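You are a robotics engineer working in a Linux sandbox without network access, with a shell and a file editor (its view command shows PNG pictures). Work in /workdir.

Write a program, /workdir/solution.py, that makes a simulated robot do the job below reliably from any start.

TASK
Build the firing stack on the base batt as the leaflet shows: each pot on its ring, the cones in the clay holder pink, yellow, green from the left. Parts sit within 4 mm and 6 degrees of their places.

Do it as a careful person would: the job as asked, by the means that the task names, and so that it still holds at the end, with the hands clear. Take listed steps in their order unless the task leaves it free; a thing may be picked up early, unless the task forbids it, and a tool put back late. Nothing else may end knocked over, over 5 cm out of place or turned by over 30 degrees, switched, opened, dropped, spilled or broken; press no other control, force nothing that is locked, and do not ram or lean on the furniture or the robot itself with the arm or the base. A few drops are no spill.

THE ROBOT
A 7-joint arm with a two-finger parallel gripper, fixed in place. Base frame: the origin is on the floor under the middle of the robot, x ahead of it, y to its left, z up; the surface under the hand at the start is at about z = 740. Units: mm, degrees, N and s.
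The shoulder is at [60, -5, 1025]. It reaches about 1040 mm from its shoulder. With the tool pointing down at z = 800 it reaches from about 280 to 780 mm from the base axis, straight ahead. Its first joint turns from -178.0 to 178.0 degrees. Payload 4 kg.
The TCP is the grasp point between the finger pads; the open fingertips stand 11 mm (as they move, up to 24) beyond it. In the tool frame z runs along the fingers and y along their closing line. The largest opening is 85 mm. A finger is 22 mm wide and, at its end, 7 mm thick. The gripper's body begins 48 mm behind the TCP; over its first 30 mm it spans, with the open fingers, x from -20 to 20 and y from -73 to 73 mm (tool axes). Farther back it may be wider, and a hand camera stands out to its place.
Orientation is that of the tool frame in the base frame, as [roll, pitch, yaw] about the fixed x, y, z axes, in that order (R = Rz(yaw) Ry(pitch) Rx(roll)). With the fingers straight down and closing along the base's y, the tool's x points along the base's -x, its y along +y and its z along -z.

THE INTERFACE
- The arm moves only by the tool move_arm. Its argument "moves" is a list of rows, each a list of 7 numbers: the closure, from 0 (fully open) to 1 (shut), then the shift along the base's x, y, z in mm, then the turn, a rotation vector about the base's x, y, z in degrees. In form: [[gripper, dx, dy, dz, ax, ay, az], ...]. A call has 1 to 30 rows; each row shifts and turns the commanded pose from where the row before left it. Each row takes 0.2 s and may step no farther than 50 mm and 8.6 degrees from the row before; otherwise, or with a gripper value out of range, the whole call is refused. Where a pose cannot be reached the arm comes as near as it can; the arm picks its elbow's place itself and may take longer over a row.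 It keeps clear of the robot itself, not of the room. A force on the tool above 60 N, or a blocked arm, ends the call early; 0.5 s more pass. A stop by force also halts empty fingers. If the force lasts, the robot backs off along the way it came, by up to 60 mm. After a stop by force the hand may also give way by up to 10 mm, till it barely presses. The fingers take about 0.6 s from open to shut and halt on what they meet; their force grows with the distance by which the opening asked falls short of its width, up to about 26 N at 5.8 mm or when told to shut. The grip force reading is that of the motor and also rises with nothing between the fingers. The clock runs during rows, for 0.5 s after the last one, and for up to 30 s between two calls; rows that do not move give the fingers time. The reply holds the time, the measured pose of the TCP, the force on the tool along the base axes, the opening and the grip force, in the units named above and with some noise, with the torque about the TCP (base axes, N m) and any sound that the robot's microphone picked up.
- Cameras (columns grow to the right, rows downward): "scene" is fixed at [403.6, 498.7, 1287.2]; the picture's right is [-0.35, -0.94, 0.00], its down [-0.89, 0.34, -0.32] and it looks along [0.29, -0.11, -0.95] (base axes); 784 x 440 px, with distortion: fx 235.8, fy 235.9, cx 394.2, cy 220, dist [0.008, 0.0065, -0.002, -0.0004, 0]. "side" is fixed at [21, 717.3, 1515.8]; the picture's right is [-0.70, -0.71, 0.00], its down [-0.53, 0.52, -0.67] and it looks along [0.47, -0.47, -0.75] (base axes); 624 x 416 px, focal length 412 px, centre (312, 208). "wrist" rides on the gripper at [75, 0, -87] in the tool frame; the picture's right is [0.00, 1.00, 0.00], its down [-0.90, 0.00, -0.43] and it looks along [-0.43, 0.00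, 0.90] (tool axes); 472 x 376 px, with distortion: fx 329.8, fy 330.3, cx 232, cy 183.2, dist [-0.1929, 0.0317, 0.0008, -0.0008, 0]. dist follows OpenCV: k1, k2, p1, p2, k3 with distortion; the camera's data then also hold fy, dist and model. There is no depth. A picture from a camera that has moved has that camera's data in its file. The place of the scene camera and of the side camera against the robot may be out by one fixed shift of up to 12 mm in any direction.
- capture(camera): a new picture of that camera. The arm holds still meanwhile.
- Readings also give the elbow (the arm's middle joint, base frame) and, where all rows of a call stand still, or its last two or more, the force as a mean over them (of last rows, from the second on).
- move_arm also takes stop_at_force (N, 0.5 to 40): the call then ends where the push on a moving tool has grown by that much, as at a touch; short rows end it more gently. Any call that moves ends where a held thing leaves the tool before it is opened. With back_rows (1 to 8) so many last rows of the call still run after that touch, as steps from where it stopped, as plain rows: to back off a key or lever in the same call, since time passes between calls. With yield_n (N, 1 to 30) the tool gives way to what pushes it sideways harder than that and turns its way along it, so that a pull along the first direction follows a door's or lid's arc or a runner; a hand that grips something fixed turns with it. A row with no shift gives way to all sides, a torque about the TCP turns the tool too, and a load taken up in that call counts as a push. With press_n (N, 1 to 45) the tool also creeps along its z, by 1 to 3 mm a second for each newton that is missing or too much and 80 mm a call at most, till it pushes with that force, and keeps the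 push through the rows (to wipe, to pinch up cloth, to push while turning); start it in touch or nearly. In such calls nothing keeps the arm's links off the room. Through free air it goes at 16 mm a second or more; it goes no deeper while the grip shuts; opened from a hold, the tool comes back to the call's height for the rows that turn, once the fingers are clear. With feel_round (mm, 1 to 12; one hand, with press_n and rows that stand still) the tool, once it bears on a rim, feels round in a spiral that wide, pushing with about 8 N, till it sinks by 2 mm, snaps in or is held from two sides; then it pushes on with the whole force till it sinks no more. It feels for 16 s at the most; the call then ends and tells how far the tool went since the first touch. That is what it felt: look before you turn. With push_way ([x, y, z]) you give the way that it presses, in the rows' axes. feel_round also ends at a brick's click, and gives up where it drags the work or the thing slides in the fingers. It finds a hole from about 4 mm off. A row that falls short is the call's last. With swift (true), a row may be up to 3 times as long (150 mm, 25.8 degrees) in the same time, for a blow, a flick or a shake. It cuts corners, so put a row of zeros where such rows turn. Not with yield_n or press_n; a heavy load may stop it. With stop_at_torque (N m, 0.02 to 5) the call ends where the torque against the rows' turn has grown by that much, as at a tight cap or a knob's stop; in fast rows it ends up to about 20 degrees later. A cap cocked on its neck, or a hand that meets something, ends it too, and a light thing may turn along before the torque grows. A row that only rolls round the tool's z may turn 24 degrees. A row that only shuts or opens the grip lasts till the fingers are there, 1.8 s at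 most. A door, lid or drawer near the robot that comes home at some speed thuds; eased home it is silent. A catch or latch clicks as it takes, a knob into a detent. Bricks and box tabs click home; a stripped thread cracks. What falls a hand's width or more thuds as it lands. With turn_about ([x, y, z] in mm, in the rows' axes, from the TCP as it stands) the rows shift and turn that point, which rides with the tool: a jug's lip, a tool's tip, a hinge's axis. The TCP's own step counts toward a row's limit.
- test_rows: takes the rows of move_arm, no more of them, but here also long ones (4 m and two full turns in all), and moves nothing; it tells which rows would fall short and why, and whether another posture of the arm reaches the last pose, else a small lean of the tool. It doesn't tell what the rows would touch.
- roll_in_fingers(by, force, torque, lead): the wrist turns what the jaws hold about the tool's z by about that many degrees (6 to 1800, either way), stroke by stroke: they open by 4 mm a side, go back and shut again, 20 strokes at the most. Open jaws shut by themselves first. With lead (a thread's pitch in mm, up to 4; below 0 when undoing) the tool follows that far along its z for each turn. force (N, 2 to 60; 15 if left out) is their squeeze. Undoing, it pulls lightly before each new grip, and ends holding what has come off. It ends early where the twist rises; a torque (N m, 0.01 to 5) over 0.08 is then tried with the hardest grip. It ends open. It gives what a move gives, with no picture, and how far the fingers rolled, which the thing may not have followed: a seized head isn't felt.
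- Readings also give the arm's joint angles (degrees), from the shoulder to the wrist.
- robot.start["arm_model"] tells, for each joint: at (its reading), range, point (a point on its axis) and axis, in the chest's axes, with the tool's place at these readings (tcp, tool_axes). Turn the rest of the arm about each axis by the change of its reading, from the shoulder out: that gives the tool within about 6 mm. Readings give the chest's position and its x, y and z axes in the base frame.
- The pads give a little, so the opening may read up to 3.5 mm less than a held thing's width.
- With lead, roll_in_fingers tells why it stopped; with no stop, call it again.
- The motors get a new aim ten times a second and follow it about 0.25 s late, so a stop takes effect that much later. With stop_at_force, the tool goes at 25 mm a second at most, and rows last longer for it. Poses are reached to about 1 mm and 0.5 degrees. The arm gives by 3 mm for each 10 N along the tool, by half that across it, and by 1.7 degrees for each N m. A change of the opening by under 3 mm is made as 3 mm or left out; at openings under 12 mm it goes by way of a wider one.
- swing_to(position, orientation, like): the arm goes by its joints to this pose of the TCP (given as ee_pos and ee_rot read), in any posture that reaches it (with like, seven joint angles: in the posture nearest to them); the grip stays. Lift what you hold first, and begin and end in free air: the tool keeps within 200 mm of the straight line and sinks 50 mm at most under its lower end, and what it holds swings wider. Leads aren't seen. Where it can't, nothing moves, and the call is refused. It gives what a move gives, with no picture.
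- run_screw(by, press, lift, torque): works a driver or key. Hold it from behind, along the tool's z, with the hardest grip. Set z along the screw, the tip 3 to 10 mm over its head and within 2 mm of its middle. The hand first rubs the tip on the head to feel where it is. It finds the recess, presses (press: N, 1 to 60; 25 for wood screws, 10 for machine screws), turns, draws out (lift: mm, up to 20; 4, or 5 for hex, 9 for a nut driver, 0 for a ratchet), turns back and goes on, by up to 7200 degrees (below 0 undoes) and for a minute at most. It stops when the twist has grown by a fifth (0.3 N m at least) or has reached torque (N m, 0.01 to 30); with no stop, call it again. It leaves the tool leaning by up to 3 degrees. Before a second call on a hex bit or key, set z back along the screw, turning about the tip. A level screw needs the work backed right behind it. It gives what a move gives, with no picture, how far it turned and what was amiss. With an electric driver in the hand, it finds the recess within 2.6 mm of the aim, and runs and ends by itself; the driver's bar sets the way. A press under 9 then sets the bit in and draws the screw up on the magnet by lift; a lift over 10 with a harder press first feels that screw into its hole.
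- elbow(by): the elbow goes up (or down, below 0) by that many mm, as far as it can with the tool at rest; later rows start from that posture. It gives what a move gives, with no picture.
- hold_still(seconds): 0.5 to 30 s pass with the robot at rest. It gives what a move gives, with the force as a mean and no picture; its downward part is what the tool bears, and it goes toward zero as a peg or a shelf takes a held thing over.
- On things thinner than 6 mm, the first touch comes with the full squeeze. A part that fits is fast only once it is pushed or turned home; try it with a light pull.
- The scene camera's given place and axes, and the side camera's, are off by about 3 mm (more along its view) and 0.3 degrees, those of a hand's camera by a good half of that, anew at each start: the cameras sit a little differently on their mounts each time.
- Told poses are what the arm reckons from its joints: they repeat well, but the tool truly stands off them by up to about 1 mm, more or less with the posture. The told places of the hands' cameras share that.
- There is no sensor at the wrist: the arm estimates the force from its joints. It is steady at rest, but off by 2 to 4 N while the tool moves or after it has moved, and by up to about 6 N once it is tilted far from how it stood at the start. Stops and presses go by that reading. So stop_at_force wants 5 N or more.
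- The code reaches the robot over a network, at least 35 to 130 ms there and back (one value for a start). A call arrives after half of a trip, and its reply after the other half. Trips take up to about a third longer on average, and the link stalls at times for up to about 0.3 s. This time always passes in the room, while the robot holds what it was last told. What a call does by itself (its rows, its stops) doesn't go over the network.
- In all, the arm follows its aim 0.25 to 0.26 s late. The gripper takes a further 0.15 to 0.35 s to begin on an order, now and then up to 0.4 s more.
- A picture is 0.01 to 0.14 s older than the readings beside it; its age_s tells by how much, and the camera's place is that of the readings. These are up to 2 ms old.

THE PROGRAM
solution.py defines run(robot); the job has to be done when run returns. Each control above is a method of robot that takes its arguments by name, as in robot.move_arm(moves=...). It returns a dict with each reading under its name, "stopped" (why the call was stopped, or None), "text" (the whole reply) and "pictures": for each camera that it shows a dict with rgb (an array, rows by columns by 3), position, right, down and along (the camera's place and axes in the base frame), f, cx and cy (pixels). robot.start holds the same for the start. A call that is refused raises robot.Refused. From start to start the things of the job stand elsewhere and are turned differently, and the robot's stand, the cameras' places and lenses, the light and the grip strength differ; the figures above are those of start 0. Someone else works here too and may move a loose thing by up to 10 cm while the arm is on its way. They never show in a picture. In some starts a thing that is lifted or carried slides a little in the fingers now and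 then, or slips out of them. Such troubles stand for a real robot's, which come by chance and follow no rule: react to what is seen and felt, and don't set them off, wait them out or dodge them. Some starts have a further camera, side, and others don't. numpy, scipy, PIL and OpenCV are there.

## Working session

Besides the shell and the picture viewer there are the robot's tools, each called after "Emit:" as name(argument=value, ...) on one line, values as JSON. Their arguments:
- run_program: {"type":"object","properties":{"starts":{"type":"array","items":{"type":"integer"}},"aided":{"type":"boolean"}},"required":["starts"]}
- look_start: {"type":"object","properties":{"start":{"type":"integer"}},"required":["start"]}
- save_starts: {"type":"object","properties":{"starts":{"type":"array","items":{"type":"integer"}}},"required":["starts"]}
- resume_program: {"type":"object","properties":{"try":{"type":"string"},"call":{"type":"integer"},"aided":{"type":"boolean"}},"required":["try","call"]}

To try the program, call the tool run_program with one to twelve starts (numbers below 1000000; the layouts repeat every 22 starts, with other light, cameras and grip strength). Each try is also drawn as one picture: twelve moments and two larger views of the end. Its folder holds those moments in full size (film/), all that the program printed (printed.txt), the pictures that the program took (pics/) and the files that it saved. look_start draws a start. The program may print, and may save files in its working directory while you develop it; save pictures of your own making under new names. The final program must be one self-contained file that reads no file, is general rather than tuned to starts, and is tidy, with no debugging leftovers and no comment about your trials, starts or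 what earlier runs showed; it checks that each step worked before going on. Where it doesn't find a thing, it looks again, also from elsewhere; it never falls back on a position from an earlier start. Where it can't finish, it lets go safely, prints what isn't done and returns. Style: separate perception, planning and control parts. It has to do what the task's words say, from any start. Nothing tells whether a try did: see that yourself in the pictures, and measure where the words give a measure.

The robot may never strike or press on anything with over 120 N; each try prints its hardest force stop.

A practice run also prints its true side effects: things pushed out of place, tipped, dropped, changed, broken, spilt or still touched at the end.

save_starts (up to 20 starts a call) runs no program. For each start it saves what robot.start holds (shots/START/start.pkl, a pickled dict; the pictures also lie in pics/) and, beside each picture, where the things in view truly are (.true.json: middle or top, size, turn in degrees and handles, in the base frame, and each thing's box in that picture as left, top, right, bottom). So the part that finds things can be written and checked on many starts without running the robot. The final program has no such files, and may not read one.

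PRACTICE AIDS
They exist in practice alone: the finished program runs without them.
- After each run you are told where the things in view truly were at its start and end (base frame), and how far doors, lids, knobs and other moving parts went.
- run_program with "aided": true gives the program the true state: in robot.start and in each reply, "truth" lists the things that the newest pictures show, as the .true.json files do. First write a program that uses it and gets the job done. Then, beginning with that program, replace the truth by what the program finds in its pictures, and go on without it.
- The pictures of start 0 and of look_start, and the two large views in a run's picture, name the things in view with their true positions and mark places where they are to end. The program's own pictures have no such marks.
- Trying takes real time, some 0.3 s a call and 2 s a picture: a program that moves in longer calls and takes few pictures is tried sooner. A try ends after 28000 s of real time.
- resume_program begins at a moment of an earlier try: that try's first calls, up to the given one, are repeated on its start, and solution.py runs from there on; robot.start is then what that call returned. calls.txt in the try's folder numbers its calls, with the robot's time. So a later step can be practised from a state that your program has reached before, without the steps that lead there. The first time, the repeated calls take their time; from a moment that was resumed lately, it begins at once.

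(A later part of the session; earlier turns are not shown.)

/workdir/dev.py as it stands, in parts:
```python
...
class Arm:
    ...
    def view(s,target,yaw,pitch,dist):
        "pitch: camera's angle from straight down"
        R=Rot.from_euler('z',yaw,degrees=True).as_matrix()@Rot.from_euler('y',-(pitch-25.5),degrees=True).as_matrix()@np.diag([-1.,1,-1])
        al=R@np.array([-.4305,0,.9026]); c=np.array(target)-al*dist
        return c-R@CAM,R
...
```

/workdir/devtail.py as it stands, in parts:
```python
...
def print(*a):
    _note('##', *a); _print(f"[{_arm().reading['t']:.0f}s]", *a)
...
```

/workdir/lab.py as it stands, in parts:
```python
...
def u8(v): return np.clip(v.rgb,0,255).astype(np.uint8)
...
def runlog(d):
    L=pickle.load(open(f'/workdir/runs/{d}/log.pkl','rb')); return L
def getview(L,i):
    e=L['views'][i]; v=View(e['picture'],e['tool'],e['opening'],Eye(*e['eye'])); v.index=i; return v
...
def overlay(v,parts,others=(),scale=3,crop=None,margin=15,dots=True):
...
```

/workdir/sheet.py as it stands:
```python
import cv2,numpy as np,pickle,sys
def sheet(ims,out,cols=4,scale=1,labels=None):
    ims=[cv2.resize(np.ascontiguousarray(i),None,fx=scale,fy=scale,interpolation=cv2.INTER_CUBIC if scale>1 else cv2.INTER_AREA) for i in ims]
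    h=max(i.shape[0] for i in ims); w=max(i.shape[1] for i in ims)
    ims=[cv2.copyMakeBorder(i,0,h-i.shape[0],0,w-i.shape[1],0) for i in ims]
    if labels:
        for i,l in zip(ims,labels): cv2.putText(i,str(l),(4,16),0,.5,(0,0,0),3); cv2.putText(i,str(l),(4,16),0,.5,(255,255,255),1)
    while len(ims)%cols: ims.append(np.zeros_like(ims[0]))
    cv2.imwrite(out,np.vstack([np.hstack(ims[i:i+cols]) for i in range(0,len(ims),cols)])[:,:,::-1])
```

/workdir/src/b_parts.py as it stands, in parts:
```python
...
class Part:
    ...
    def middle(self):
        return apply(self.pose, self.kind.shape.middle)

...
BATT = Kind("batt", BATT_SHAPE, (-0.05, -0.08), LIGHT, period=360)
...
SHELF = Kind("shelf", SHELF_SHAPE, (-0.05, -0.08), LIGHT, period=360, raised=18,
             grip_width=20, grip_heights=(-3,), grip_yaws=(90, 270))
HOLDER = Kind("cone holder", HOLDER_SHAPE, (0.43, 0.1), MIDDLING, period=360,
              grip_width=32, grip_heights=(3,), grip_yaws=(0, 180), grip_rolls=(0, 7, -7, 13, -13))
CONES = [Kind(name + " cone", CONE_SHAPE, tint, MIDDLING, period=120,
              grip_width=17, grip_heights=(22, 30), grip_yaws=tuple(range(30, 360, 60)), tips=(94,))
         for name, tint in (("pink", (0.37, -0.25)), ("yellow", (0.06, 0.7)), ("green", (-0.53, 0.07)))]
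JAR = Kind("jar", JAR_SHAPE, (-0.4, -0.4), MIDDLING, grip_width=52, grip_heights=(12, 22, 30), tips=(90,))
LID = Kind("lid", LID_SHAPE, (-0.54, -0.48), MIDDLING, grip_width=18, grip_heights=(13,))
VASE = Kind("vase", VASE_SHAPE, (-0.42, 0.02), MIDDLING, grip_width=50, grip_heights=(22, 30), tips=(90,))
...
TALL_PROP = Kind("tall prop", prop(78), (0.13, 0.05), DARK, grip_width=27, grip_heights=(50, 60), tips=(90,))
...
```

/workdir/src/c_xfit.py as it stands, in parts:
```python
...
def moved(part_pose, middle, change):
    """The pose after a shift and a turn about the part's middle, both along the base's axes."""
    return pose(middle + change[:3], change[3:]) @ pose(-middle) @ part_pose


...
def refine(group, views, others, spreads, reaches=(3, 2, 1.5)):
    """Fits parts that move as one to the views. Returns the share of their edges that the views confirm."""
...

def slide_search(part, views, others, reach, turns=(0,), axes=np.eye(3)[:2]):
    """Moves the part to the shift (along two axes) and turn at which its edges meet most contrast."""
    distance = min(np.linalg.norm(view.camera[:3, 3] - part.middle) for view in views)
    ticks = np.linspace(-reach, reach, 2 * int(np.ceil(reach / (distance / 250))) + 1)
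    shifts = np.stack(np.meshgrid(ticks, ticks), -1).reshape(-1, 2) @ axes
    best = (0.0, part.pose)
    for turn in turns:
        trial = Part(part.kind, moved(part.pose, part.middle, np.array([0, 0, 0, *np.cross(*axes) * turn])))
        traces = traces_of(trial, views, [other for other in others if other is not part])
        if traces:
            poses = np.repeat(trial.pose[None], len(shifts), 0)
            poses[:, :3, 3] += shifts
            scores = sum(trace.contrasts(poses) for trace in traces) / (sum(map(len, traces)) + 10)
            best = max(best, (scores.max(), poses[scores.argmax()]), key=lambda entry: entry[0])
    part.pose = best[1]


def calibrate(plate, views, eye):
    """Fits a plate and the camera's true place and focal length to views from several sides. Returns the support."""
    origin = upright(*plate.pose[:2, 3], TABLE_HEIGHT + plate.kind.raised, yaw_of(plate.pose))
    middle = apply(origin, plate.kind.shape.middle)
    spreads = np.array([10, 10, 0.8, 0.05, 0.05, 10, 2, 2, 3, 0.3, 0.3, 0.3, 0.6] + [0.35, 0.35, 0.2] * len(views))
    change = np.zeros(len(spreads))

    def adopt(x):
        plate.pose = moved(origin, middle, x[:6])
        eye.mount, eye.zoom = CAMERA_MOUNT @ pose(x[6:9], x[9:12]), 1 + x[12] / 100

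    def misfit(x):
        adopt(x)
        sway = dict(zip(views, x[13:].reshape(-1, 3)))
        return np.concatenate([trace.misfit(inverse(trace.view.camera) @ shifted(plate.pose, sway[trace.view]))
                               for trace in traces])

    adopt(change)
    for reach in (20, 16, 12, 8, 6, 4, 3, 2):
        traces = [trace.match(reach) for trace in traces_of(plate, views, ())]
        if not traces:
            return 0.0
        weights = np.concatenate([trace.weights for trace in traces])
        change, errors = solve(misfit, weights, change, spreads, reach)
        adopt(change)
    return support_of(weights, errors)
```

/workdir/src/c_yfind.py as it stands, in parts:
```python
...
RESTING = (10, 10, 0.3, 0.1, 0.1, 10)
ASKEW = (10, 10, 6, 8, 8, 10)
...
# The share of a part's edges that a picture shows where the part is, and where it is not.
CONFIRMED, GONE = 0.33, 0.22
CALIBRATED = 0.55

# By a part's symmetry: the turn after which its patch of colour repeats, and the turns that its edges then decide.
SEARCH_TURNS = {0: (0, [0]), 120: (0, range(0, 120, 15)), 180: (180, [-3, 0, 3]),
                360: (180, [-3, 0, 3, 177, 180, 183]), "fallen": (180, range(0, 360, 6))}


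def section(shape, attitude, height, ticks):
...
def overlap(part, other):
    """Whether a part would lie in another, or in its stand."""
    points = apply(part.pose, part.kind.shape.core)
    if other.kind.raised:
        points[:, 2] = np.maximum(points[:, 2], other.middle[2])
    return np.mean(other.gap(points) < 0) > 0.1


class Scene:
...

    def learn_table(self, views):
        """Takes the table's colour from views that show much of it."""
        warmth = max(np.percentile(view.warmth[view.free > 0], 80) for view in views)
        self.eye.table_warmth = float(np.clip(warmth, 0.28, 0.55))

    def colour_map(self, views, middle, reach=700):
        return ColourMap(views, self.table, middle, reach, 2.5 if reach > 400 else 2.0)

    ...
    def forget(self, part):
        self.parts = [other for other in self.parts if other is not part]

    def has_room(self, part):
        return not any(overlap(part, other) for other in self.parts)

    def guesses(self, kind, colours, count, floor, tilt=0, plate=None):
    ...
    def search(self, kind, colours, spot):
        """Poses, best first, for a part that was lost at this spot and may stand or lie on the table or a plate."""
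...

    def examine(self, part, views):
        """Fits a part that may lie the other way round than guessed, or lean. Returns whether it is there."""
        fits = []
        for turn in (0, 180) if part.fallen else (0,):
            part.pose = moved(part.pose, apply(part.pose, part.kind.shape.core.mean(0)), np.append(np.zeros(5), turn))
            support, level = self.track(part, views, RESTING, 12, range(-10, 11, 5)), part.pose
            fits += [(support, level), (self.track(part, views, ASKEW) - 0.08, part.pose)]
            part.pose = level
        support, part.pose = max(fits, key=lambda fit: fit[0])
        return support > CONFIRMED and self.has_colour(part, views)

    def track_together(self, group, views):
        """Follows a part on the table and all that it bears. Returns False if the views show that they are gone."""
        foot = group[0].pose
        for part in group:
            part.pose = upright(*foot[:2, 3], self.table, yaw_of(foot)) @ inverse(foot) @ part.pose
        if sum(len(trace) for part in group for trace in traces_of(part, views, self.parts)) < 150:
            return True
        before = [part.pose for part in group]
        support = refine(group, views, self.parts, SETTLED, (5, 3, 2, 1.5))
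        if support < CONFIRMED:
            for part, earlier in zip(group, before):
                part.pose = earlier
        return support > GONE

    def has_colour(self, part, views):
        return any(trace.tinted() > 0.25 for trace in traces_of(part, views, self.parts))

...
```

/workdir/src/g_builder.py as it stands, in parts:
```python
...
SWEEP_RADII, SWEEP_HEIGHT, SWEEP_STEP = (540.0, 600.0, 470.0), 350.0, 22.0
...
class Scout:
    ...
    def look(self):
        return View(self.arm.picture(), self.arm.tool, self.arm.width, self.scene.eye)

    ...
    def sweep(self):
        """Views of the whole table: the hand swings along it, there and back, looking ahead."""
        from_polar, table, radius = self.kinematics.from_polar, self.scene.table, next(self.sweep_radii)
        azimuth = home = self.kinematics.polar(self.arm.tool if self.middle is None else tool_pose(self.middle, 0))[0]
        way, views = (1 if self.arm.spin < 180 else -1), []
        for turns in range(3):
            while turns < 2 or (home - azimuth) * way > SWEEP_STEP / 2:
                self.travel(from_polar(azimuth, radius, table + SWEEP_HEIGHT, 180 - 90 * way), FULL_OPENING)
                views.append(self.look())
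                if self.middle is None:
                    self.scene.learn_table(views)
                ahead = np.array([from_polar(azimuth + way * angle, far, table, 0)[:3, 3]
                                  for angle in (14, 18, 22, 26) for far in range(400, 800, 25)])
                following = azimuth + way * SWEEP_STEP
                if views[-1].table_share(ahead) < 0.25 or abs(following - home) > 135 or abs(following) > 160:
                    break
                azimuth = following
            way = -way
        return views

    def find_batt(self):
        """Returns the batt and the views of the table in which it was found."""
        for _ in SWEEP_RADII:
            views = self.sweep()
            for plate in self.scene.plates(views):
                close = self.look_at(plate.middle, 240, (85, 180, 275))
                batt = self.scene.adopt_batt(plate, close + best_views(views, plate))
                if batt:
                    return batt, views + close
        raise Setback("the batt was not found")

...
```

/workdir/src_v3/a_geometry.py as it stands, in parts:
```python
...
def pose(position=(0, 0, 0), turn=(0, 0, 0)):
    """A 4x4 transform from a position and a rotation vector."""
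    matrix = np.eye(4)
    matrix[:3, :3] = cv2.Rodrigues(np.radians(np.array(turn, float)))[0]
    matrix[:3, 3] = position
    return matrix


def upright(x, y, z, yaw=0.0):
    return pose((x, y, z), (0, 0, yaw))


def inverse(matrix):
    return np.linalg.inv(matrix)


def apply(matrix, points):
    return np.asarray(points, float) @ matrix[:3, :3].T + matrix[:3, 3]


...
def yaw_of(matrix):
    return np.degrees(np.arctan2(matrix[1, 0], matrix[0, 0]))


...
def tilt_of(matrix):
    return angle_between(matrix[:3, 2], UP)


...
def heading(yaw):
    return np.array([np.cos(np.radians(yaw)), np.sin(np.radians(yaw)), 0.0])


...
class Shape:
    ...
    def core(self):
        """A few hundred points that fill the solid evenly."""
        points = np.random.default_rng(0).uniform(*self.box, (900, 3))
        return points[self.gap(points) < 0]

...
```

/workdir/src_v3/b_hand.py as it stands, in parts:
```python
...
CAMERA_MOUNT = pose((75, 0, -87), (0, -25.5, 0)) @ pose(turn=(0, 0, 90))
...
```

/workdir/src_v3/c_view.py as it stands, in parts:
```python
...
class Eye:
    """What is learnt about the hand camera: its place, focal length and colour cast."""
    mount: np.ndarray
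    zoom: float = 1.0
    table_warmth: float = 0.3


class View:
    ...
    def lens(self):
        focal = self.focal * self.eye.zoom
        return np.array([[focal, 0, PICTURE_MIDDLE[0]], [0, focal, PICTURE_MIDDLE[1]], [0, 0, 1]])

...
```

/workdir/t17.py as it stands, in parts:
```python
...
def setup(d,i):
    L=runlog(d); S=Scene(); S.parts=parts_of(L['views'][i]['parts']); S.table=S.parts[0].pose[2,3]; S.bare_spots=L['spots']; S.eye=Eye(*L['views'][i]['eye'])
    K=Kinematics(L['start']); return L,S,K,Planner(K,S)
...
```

View /workdir/v/a.png

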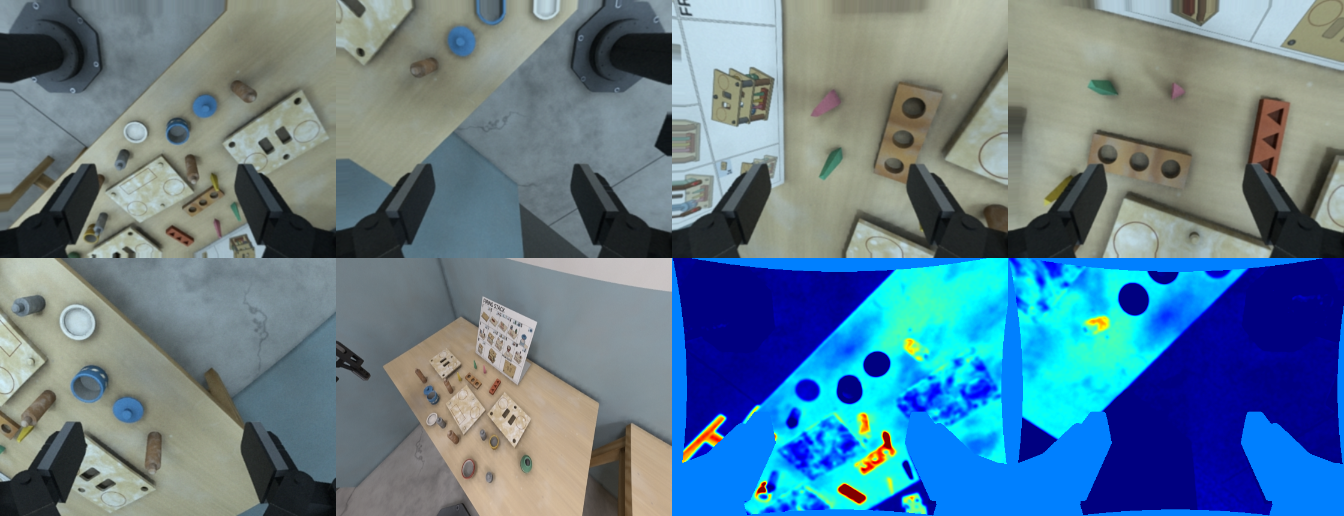

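```bash
cd /workdir; python3 - <<'PY'
def sub(f,a,b,n=1):
    s=open(f).read(); assert s.count(a)>=1,(f,a); open(f,'w').write(s.replace(a,b) if n==0 else s.replace(a,b,n))
sub('src/c_yfind.py','''    def learn_table(self, views):
        """Takes the table's colour from views that show much of it."""
        warmth = max(np.percentile(view.warmth[view.free > 0], 80) for view in views)
        self.eye.table_warmth = float(np.clip(warmth, 0.28, 0.55))
''','''    def learn_table(self, view):
        """Takes the warmest colour that fills a good part of any view for that of the table."""
        self.eye.table_warmth = max(self.eye.table_warmth, float(np.percentile(view.warmth[view.free > 0], 80)))
''')
sub('src/c_view.py','table_warmth: float = 0.3','table_warmth: float = -np.inf')
sub('src/g_builder.py','self.scene.learn_table(views)','self.scene.learn_table(views[-1])')
sub('src/g_builder.py','''        for _ in SWEEP_RADII:
            views = self.sweep()
            for plate''','''        self.scene.learn_table(self.look())
        for _ in SWEEP_RADII:
            views = self.sweep()
            for plate''')
PY
./build.sh; grep -n "slipped" -B7 runs/031_start770019/notes.txt | tail -9 | cut -c1-220; cat > t36.py <<'PY'
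from lab import *
# all real slip-outs: when and where
for d in sorted(glob.glob('runs/025*')+glob.glob('runs/031*')+glob.glob('runs/015*')+glob.glob('runs/01[67]*')):
    try: L=runlog(d[5:])
    except Exception: continue
    M=L['moves']; takes=[(float(n.split()[0]),n) for n in L['notes'] if ' take ' in n and 'track' not in n]
    for n in L['notes']:
        if 'slipped' in n:
            t=float(n.split()[0]); k=[i for i,m in enumerate(M) if m['reading']['t']<=t+.01 and (m['reading']['stopped'] and 'left the tool' in m['reading']['stopped'])]
            k=k[-1] if k and M[k[-1]]['reading']['t']>t-8 else None
            if k is None: print(d[9:],n[:70],'no stop'); continue
            j=max(i for i in range(k) if M[i]['reading']['width']>M[i+1]['reading']['width']+3 and M[i+1]['n']==1)+1
            print(d[9:],n.split('##')[1].split(':')[0],'dt',round(M[k]['reading']['t']-M[j]['reading']['t'],1),'calls',k-j,'row',M[k]['reading']['stopped'][11:18],'/',M[k]['n'],'moved',(M[k]['tool'][:3,3]-M[j]['tool'][:3,3]).round(),'left',(M[k]['target'][:3,3]-M[k]['tool'][:3,3]).round(),'F',M[j]['reading']['gripper_force'])
PY
python3 t36.py
```

```text
1850 lines
--
230- 356.8 v103 is_amiss False holder (-0.3 2.4 0.5)(0.3 -0.4 0.2) 
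231- 356.8 v103 inspect open 8 
232- 361.0 v104   track approach shelf ok s0.84 d (-0.8 -0.2 0.6) (-0.0 0.1 0.0)
233- 364.8 v105   track take shelf ok s0.75 d (-0.1 -0.1 -0.2) (-0.0 0.0 0.1)
234- 366.2 v106   track take shelf ok s0.75 d (0.2 -0.1 -0.0) (-0.1 0.1 0.0)
235- 367.9 v106 take shelf w 20.1 cost 0.1 lean 0 polar (19 654 808 194) q (8 64 -32 51 30 72 0) 
236- 370.9 v106   move STOP stopped in row 12: the held thing left the tool; left (-24.4 3.3 -10.0) F (-0.3 1.7 1.2) w 0.0 
237: 373.4 v106 ## lower shelf: the shelf slipped out of the fingers
start14  left tall prop dt 4.0 calls 3 row row 6:  / 6 moved [-12.   6.  93.] left [ 0. -0. -1.] F 40.9
start37  120.1 v28  ## holder: the cone holder slipped out of the fingers no stop
start37  187.9 v45  ## pink cone: the pink cone slipped out of the fingers no stop
start50   75.0 v17  ## holder: the cone holder slipped out of the fingers no stop
start50  140.9 v34  ## pink cone: the pink cone slipped out of the fingers no stop
start2201  vase dt 1.5 calls 1 row row 5:  / 5 moved [-0.  0. 28.] left [ 0. -0. -0.] F 20.8
start2201  vase dt 3.3 calls 2 row row 6:  / 13 moved [ 42. -12.  68.] left [155.  -9. -26.] F 20.7
start2207  back tall prop dt 3.7 calls 3 row row 5:  / 6 moved [ 0.  1. 90.] left [-0. -0.  3.] F 43.6
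start2211  cup dt 1.7 calls 1 row row 5:  / 5 moved [ 0. -0. 28.] left [-0. -0. -0.] F 31.2
start3319  holder dt 4.3 calls 2 row row 10: / 11 moved [-192.  -65.   47.] left [ 0.  0. -4.] F 32.4
start3319  cup dt 1.4 calls 1 row row 5:  / 5 moved [-0.  1. 28.] left [ 0. -1. -0.] F 32.1
start770013  vase dt 4.0 calls 2 row row 8:  / 13 moved [189.  45.  48.] left [81. 53. -4.] F 35.5
start770019  vase dt 4.4 calls 2 row row 11: / 17 moved [-100.  279.   68.] left [-70.  81. -25.] F 28.4
start770019  lower shelf dt 4.7 calls 2 row row 12: / 15 moved [-250.  113.  129.] left [-24.   3. -10.] F 29.5
```

View /workdir/runs/031_start770019/film.png

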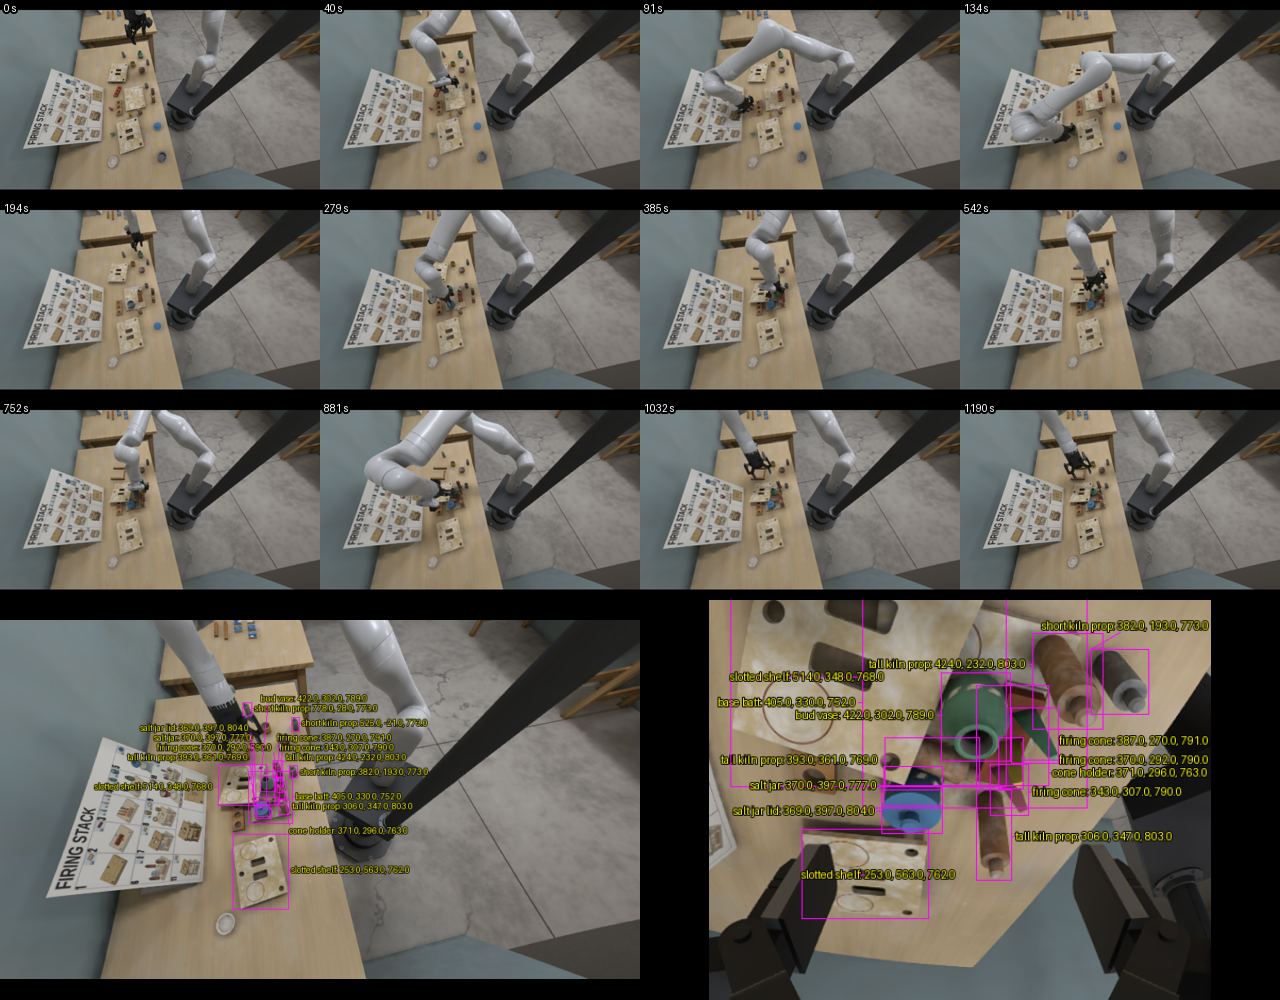

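```bash
cd /workdir; sed -n 237,275p runs/031_start770019/notes.txt | cut -c1-130 | grep -v "track examine"; cat > t37.py <<'PY'
from lab import *
L=runlog('031_start770019')
for t in L['views'][108]['truth']:
    if np.hypot(t['centre'][0]-405,t['centre'][1]-330)<130: print(t['name'],t['centre'],t['yaw'],t['tilt'])
ims=[u8(getview(L,i)) for i in (107,108,109,110,111,112)]
cv2.imwrite('v/a.png',np.vstack([np.hstack(ims[:3]),np.hstack(ims[3:])])[...,::-1])
PY
python3 t37.py
```

```text
 373.4 v106 ## lower shelf: the shelf slipped out of the fingers
 382.4 v108   stack ok s0.27 d (0.0 0.0 0.3) (0.0 0.0 -0.0)
 382.4 v108   track is_amiss tall prop LOST s0.08 d (0.0 0.0 0.0) (-0.0 0.0 -0.0)
 382.4 v108 is_amiss True back tall prop (0.2 0.7 1.4)(0.2 -0.1 0.0) 
 382.4 v108 ## back tall prop: out of place
 382.4 v108   track is_amiss tall prop ok s0.67 d (-0.4 -0.0 -0.4) (0.0 0.0 0.0)
 382.4 v108 is_amiss False right tall prop (0.2 0.4 0.8)(0.2 -0.2 0.0) 
 382.4 v108   track is_amiss tall prop ok s0.78 d (-0.0 -0.1 -0.3) (-0.1 0.0 0.0)
 382.4 v108 is_amiss False left tall prop (0.1 -0.6 1.0)(0.0 0.1 -0.0) 
 382.4 v108   track is_amiss lid ok s0.54 d (-4.8 3.4 -0.1) (-0.1 0.1 0.0)
 382.4 v108 is_amiss True lid (-5.7 0.7 0.6)(-0.4 0.2 0.0) 
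 382.4 v108 ## lid: out of place
 382.4 v108   track is_amiss vase LOST s0.10 d (0.0 0.0 0.0) (-0.0 0.0 0.0)
 382.4 v108 is_amiss True vase (0.5 0.5 1.1)(-0.1 -0.0 -0.0) 
 382.4 v108 ## vase: out of place
 382.4 v108 is_amiss False jar (-1.8 0.6 1.3)(0.6 0.2 -0.0) 
 382.4 v108   track is_amiss green cone LOST s0.23 d (0.0 0.0 0.0) (0.0 -0.0 -0.0)
 382.4 v108 is_amiss False green cone (0.3 0.6 -0.0)(0.6 0.1 -1.0) 
 382.4 v108   track is_amiss yellow cone LOST s0.15 d (0.0 0.0 0.0) (0.0 -0.0 -0.0)
 382.4 v108 is_amiss True yellow cone (-0.2 -0.2 0.9)(0.4 -0.0 1.1) 
 382.4 v108 ## yellow cone: out of place
 382.4 v108   track is_amiss pink cone LOST s0.13 d (0.0 0.0 0.0) (0.0 0.0 -0.0)
 382.4 v108 is_amiss True pink cone (-0.1 -0.1 0.9)(0.5 0.0 2.9) 
 382.4 v108 ## pink cone: out of place
 382.4 v108 is_amiss False holder (-0.2 2.4 0.7)(0.3 -0.4 0.4) 
 382.4 v108 inspect open 13 
 385.3 v109   track approach pink cone ok s0.46 d (9.7 4.9 -0.0) (-0.0 0.0 10.7)
 394.2 v112 search pink cone [('(320 297 756)', 0), ('(311 314 762)', 94), ('(307 311 746)', 94)] [7s cpu]
 456.9 v132 search pink cone [('(320 297 756)', 0), ('(362 254 762)', 94), ('(337 283 762)', 94)] [9s cpu]
base batt [405.0, 330.0, 752.0] -44.0 0
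tall kiln prop [424.0, 232.0, 803.0] -29.0 0
tall kiln prop [393.0, 363.0, 769.0] -63.0 90
tall kiln prop [306.0, 347.0, 803.0] 136.0 0
slotted shelf [513.0, 350.0, 769.0] -56.0 13
cone holder [354.0, 285.0, 763.0] -50.0 0
firing cone [328.0, 300.0, 790.0] -171.0 17
firing cone [353.0, 282.0, 790.0] -170.0 0
firing cone [367.0, 258.0, 791.0] -50.0 17
salt jar [370.0, 397.0, 777.0] 18.0 0
salt jar lid [369.0, 397.0, 804.0] -120.0 0
bud vase [400.0, 295.0, 789.0] -36.0 0
```

View /workdir/v/a.png

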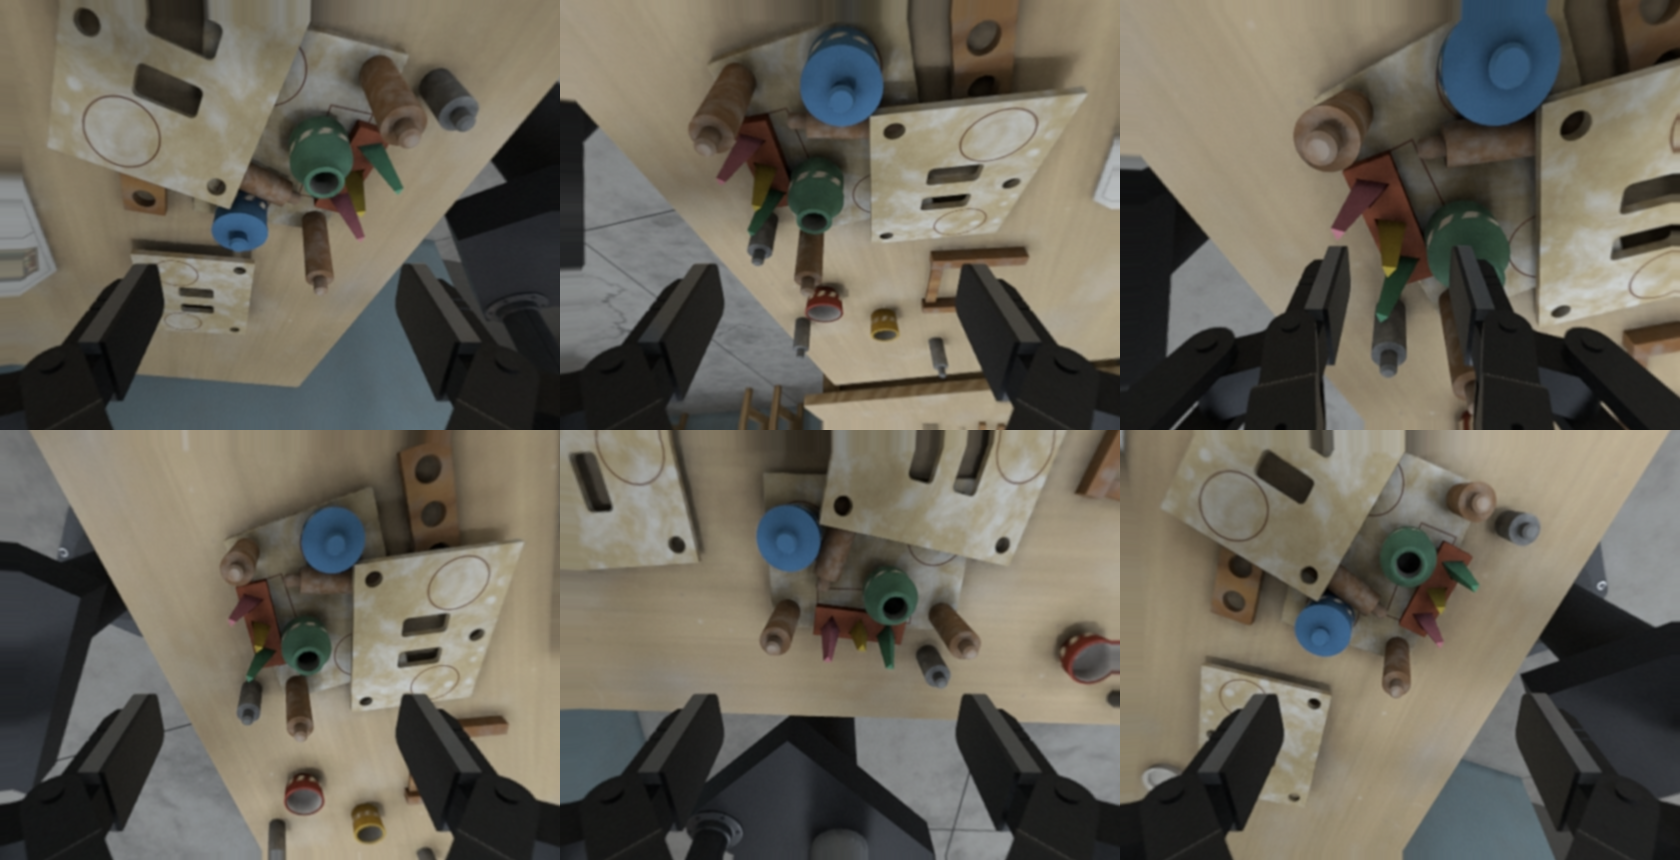

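```bash
cd /workdir; python3 - <<'PY'
def sub(f,a,b,n=1):
    s=open(f).read(); assert s.count(a)>=1,(f,a); open(f,'w').write(s.replace(a,b) if n==0 else s.replace(a,b,n))
f='src/c_yfind.py'
s=open(f).read(); i=s.index('    def examine('); j=s.index('    def track_together(')
s=s[:i]+'''    def examine(self, part, views):
        """Fits a part that may be turned otherwise than guessed, or lean. Returns whether it is there."""
        others = [other for other in self.parts if other is not part]
        weight = apply(part.pose, part.kind.shape.core.mean(0))
        ends = (0, 180) if part.fallen or part.kind.period == 360 else (0,)
        turns = range(-45, 61, 15) if part.kind in CONES and not part.fallen else range(-10, 11, 5)
        best = (0.0, part.pose)
        for lean, end in itertools.product(LEANINGS, ends):
            if lean.any() and best[0] > CERTAIN:
                break
            trial = Part(part.kind, moved(moved(part.pose, weight, np.append(np.zeros(5), end)), weight,
                                          np.append(np.zeros(3), lean)))
            slide_search(trial, views, others, 14, turns if part.kind.period or part.fallen or lean.any() else (0,))
            fits = [] if lean.any() else [(refine([trial], views, others, RESTING), trial.pose)]
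            support = refine([trial], views, others, ASKEW, wide_reaches(part.kind.shape))
            fits += [(support - 0.1, trial.pose)] if self.has_room(trial, part) else []
            best = max([best, *fits], key=lambda fit: fit[0])
        support, part.pose = best
        return support > CONFIRMED and self.has_colour(part, views)

'''+s[j:]
open(f,'w').write(s)
sub(f,'''CONFIRMED, GONE = 0.33, 0.22
CALIBRATED = 0.55
''','''CERTAIN, CONFIRMED, GONE = 0.55, 0.33, 0.22
''')
sub(f,'CALIBRATED','CERTAIN',0)
sub(f,'''"fallen": (180, range(0, 360, 6))}
''','''"fallen": (180, range(0, 360, 6))}
LEANINGS = [np.zeros(3)] + [lean * heading(yaw) for lean in (15, 30, 45) for yaw in range(0, 360, 1800 // (lean + 25))]
''')
sub(f,'''    def has_room(self, part):
        return not any(overlap(part, other) for other in self.parts)
''','''    def has_room(self, part, ignored=None):
        return not any(overlap(part, other) for other in self.parts if other is not ignored)
''')
sub('src/c_xfit.py','''def slide_search(''','''def wide_reaches(shape):
    """Reaches that draw in a rough guess; a small part would lose its way with the widest."""
    return [reach for reach in (20, 16, 12, 8, 6, 4, 3, 2, 1.5) if reach < 2 + shape.bound / 6]


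def slide_search(''')
sub('src/c_xfit.py','for reach in (20, 16, 12, 8, 6, 4, 3, 2):','for reach in wide_reaches(plate.kind.shape):')
PY
cat > t38.py <<'PY'
from t17 import *
L,S,K,P=setup('031_start770019',110)
print([(i,L['views'][i]['by'][:2]) for i in range(107,120)])
keep=lambda p: p.kind is BATT or np.linalg.norm(p.middle[:2]-(405,330))>115 or p.kind is TALL_PROP and p.pose[0,3]<440
S.parts=[p for p in S.parts if keep(p)]
V=[getview(L,i) for i in (110,111,112)]
for v in V: v.eye=S.eye
C=S.colour_map(V,np.array([405,330,740.]),280)
last={SHELF:(430,330,870),TALL_PROP:(445,371,756),LID:(375,393,791),VASE:(469,300,756),JAR:(375,393,756),CONES[2]:(392,273,761),CONES[1]:(369,290,761),CONES[0]:(348,311,761),HOLDER:(371,295,756)}
found=[]
for kind,at in last.items():
    t=time.time(); G=S.search(kind,C,np.array([*at[:2],740.]))
    print(kind.name,[(g[:3,3].round().tolist(),round(tilt_of(g))) for g in G[:3]],round(time.time()-t))
    for g in ([upright(*at,-44)] if kind is LID else [])+G[:3]:
        t=time.time(); p=Part(kind,g); S.parts.append(p); W=[V[0],V[2]]; ok=S.examine(p,W)
        print('   ',ok,p.middle.round(),round(yaw_of(p.pose)),round(tilt_of(p.pose)),round(refine([Part(kind,p.pose)],W,[o for o in S.parts if o is not p],RESTING),2),round(time.time()-t))
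        if ok: found.append(p); break
        S.forget(p)
cv2.imwrite('v/a.png',np.hstack([overlay(v,found,S.parts,2,crop=(80,20,500,340)) for v in (V[0],V[2])])[...,::-1])
PY
python3 t38.py
```

```text
[(107, 'lo'), (108, 'lo'), (109, 'ap'), (110, 'lo'), (111, 'lo'), (112, 'lo'), (113, 'lo'), (114, 'lo'), (115, 'lo'), (116, 'lo'), (117, 'lo'), (118, 'lo'), (119, 'sw')]
shelf [([291.0, 563.0, 767.0], 0), ([517.0, 349.0, 758.0], 0)] 4
    True [291. 563. 771.] 51 0 0.42 5
tall prop [([733.0, 128.0, 753.0], 90), ([628.0, 253.0, 753.0], 90), ([346.0, 325.0, 769.0], 90)] 4
    True [700. 152. 753.] 76 90 0.83 0
lid [([365.0, 399.0, 756.0], 0), ([378.0, 392.0, 756.0], 0)] 0
    True [369. 398. 805.] -44 0 0.57 0
vase [([400.0, 295.0, 756.0], 0), ([389.0, 282.0, 781.0], 90)] 6
    True [400. 295. 789.] 0 0 0.59 0
jar [([367.0, 398.0, 756.0], 0), ([381.0, 409.0, 782.0], 90), ([379.0, 383.0, 782.0], 90)] 6
    True [369. 398. 777.] 0 0 0.52 3
green cone [([358.0, 250.0, 756.0], 0), ([390.0, 282.0, 762.0], 94), ([371.0, 240.0, 762.0], 94)] 6
    True [366. 256. 791.] 72 16 0.76 0
yellow cone [([663.0, 68.0, 746.0], 94), ([351.0, 284.0, 756.0], 0), ([641.0, 270.0, 746.0], 94)] 4
    False [658.  50. 741.] 140 115 0.64 1
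    True [354. 277. 792.] 73 16 0.48 3
pink cone [([320.0, 297.0, 756.0], 0), ([311.0, 314.0, 762.0], 94), ([318.0, 300.0, 740.0], 0)] 6
    True [326. 302. 792.] 70 14 0.6 3
cone holder [([354.0, 285.0, 756.0], 0), ([373.0, 262.0, 756.0], 0)] 1
    True [354. 285. 763.] -50 0 0.66 0
```

View /workdir/v/a.png

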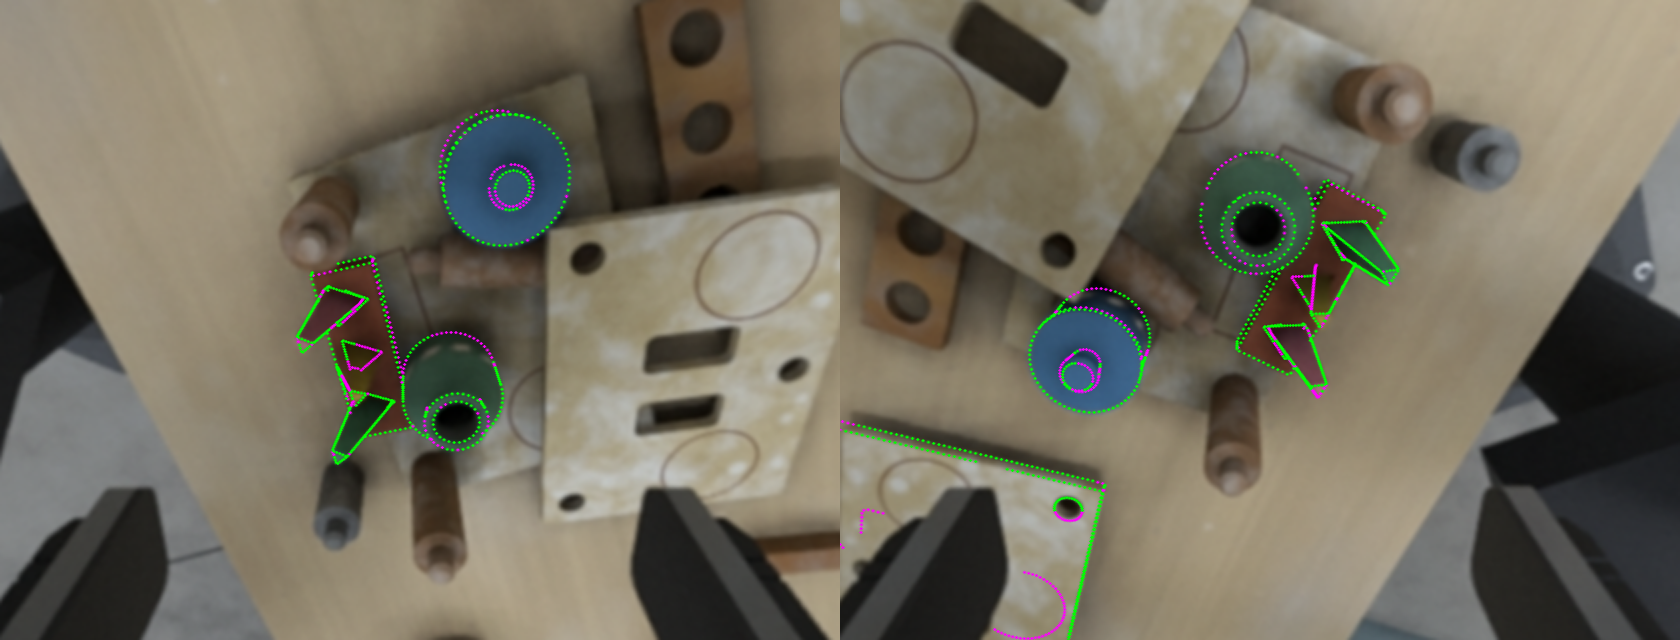

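```bash
cd /workdir; cat > t39.py <<'PY'
from lab import *
ims=[]
for d in ['031_start770019','024_start30','023_start50','024_start24','020_start37','023_start32']:
    L=runlog(d); T=[t for t in L['tracks'] if t['kind']=='shelf' and t['by']=='take']
    if not T: continue
    H=T[0]['after']; i0=T[1]['view']+1; best=[]
    for i in range(i0,len(L['views'])):
        e=L['views'][i]; cam=e['tool']@CAMERA_MOUNT; q=apply(inverse(cam),apply(H,[(-100,-75,0),(100,75,0),(100,-75,0),(-100,75,0)])); px=q[:,:2]/np.maximum(q[:,2:],1)*330
        if (np.abs(px[:,0])<250).all() and (px[:,1]>-190).all() and (px[:,1]<90).all(): best.append((np.linalg.norm(cam[:3,3]-H[:3,3]),i))
    if not best: continue
    v=getview(L,min(best)[1]); k=2; g=np.array([[1/k,0,-120],[0,-1/k,95],[0,0,0],[0,0,1]])
    im=cv2.warpPerspective(u8(v),v.lens@inverse(v.camera)[:3]@H@g,(240*k,190*k),flags=cv2.INTER_CUBIC|cv2.WARP_INVERSE_MAP)
    for x in range(-100,101,20): cv2.line(im,((x+120)*k,0),((x+120)*k,400),(0,0,255) if x else (255,0,0),1)
    for y in range(-80,81,20): cv2.line(im,(0,(95-y)*k),(480,(95-y)*k),(0,0,255) if y else (255,0,0),1)
    ims.append(im)
cv2.imwrite('v/a.png',np.hstack(ims[:3])[...,::-1]); print(len(ims))
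PY
python3 t39.py
```

```text
5
```

View /workdir/v/a.png

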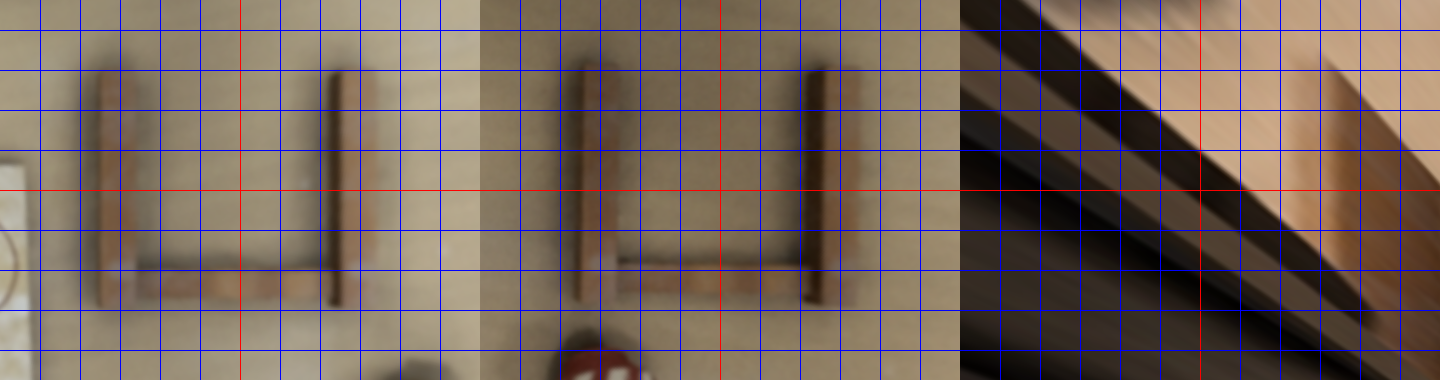

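```bash
cd /workdir && ls && wc -l src/*.py devtail.py && cat build.sh
```

```text
a.txt
b.txt
build.sh
core0.py
dev.py
devtail.py
ev.py
ev2.py
ev3.py
ev4.sh
exp1.py
faults.py
faults2.py
geo.py
lab.py
light.pkl
main_explore.py
main_survey.py
p_flat.pkl
pics
runs
sheet.py
shots
solution.py
src
src_v1
src_v2
src_v3
start0
state.py
t1.py
t10.py
t11.py
t12.py
t13.py
t14.py
t15.py
t16.py
t17.py
t18.py
t19.py
t2.py
t20.py
t21.py
t22.py
t23.py
t24.py
t25.py
t26.py
t27.py
t28.py
t29.py
t3.py
t30.py
t31.py
t32.py
t33.py
t34.py
t35.py
t36.py
t37.py
t38.py
t39.py
t4.py
t5.py
t6.py
t7.py
t8.py
t9.py
tl.py
v
  240 src/a_geometry.py
   38 src/b_hand.py
  156 src/b_parts.py
   98 src/c_view.py
  160 src/c_xfit.py
  249 src/c_yfind.py
   70 src/d_kinematics.py
  239 src/e_planner.py
   86 src/f_arm.py
  438 src/g_builder.py
   73 devtail.py
 1847 total
#!/bin/bash
cd /workdir; python3 - "$1" <<'PY'
import glob,sys
s='\n\n'.join(open(f).read().rstrip('\n')+'\n' for f in sorted(glob.glob('src/*.py')))
if sys.argv[1]!='final': s+=open('devtail.py').read()
compile(s,'solution.py','exec'); open('solution.py','w').write(s); print(s.count('\n'),'lines')
PY
```

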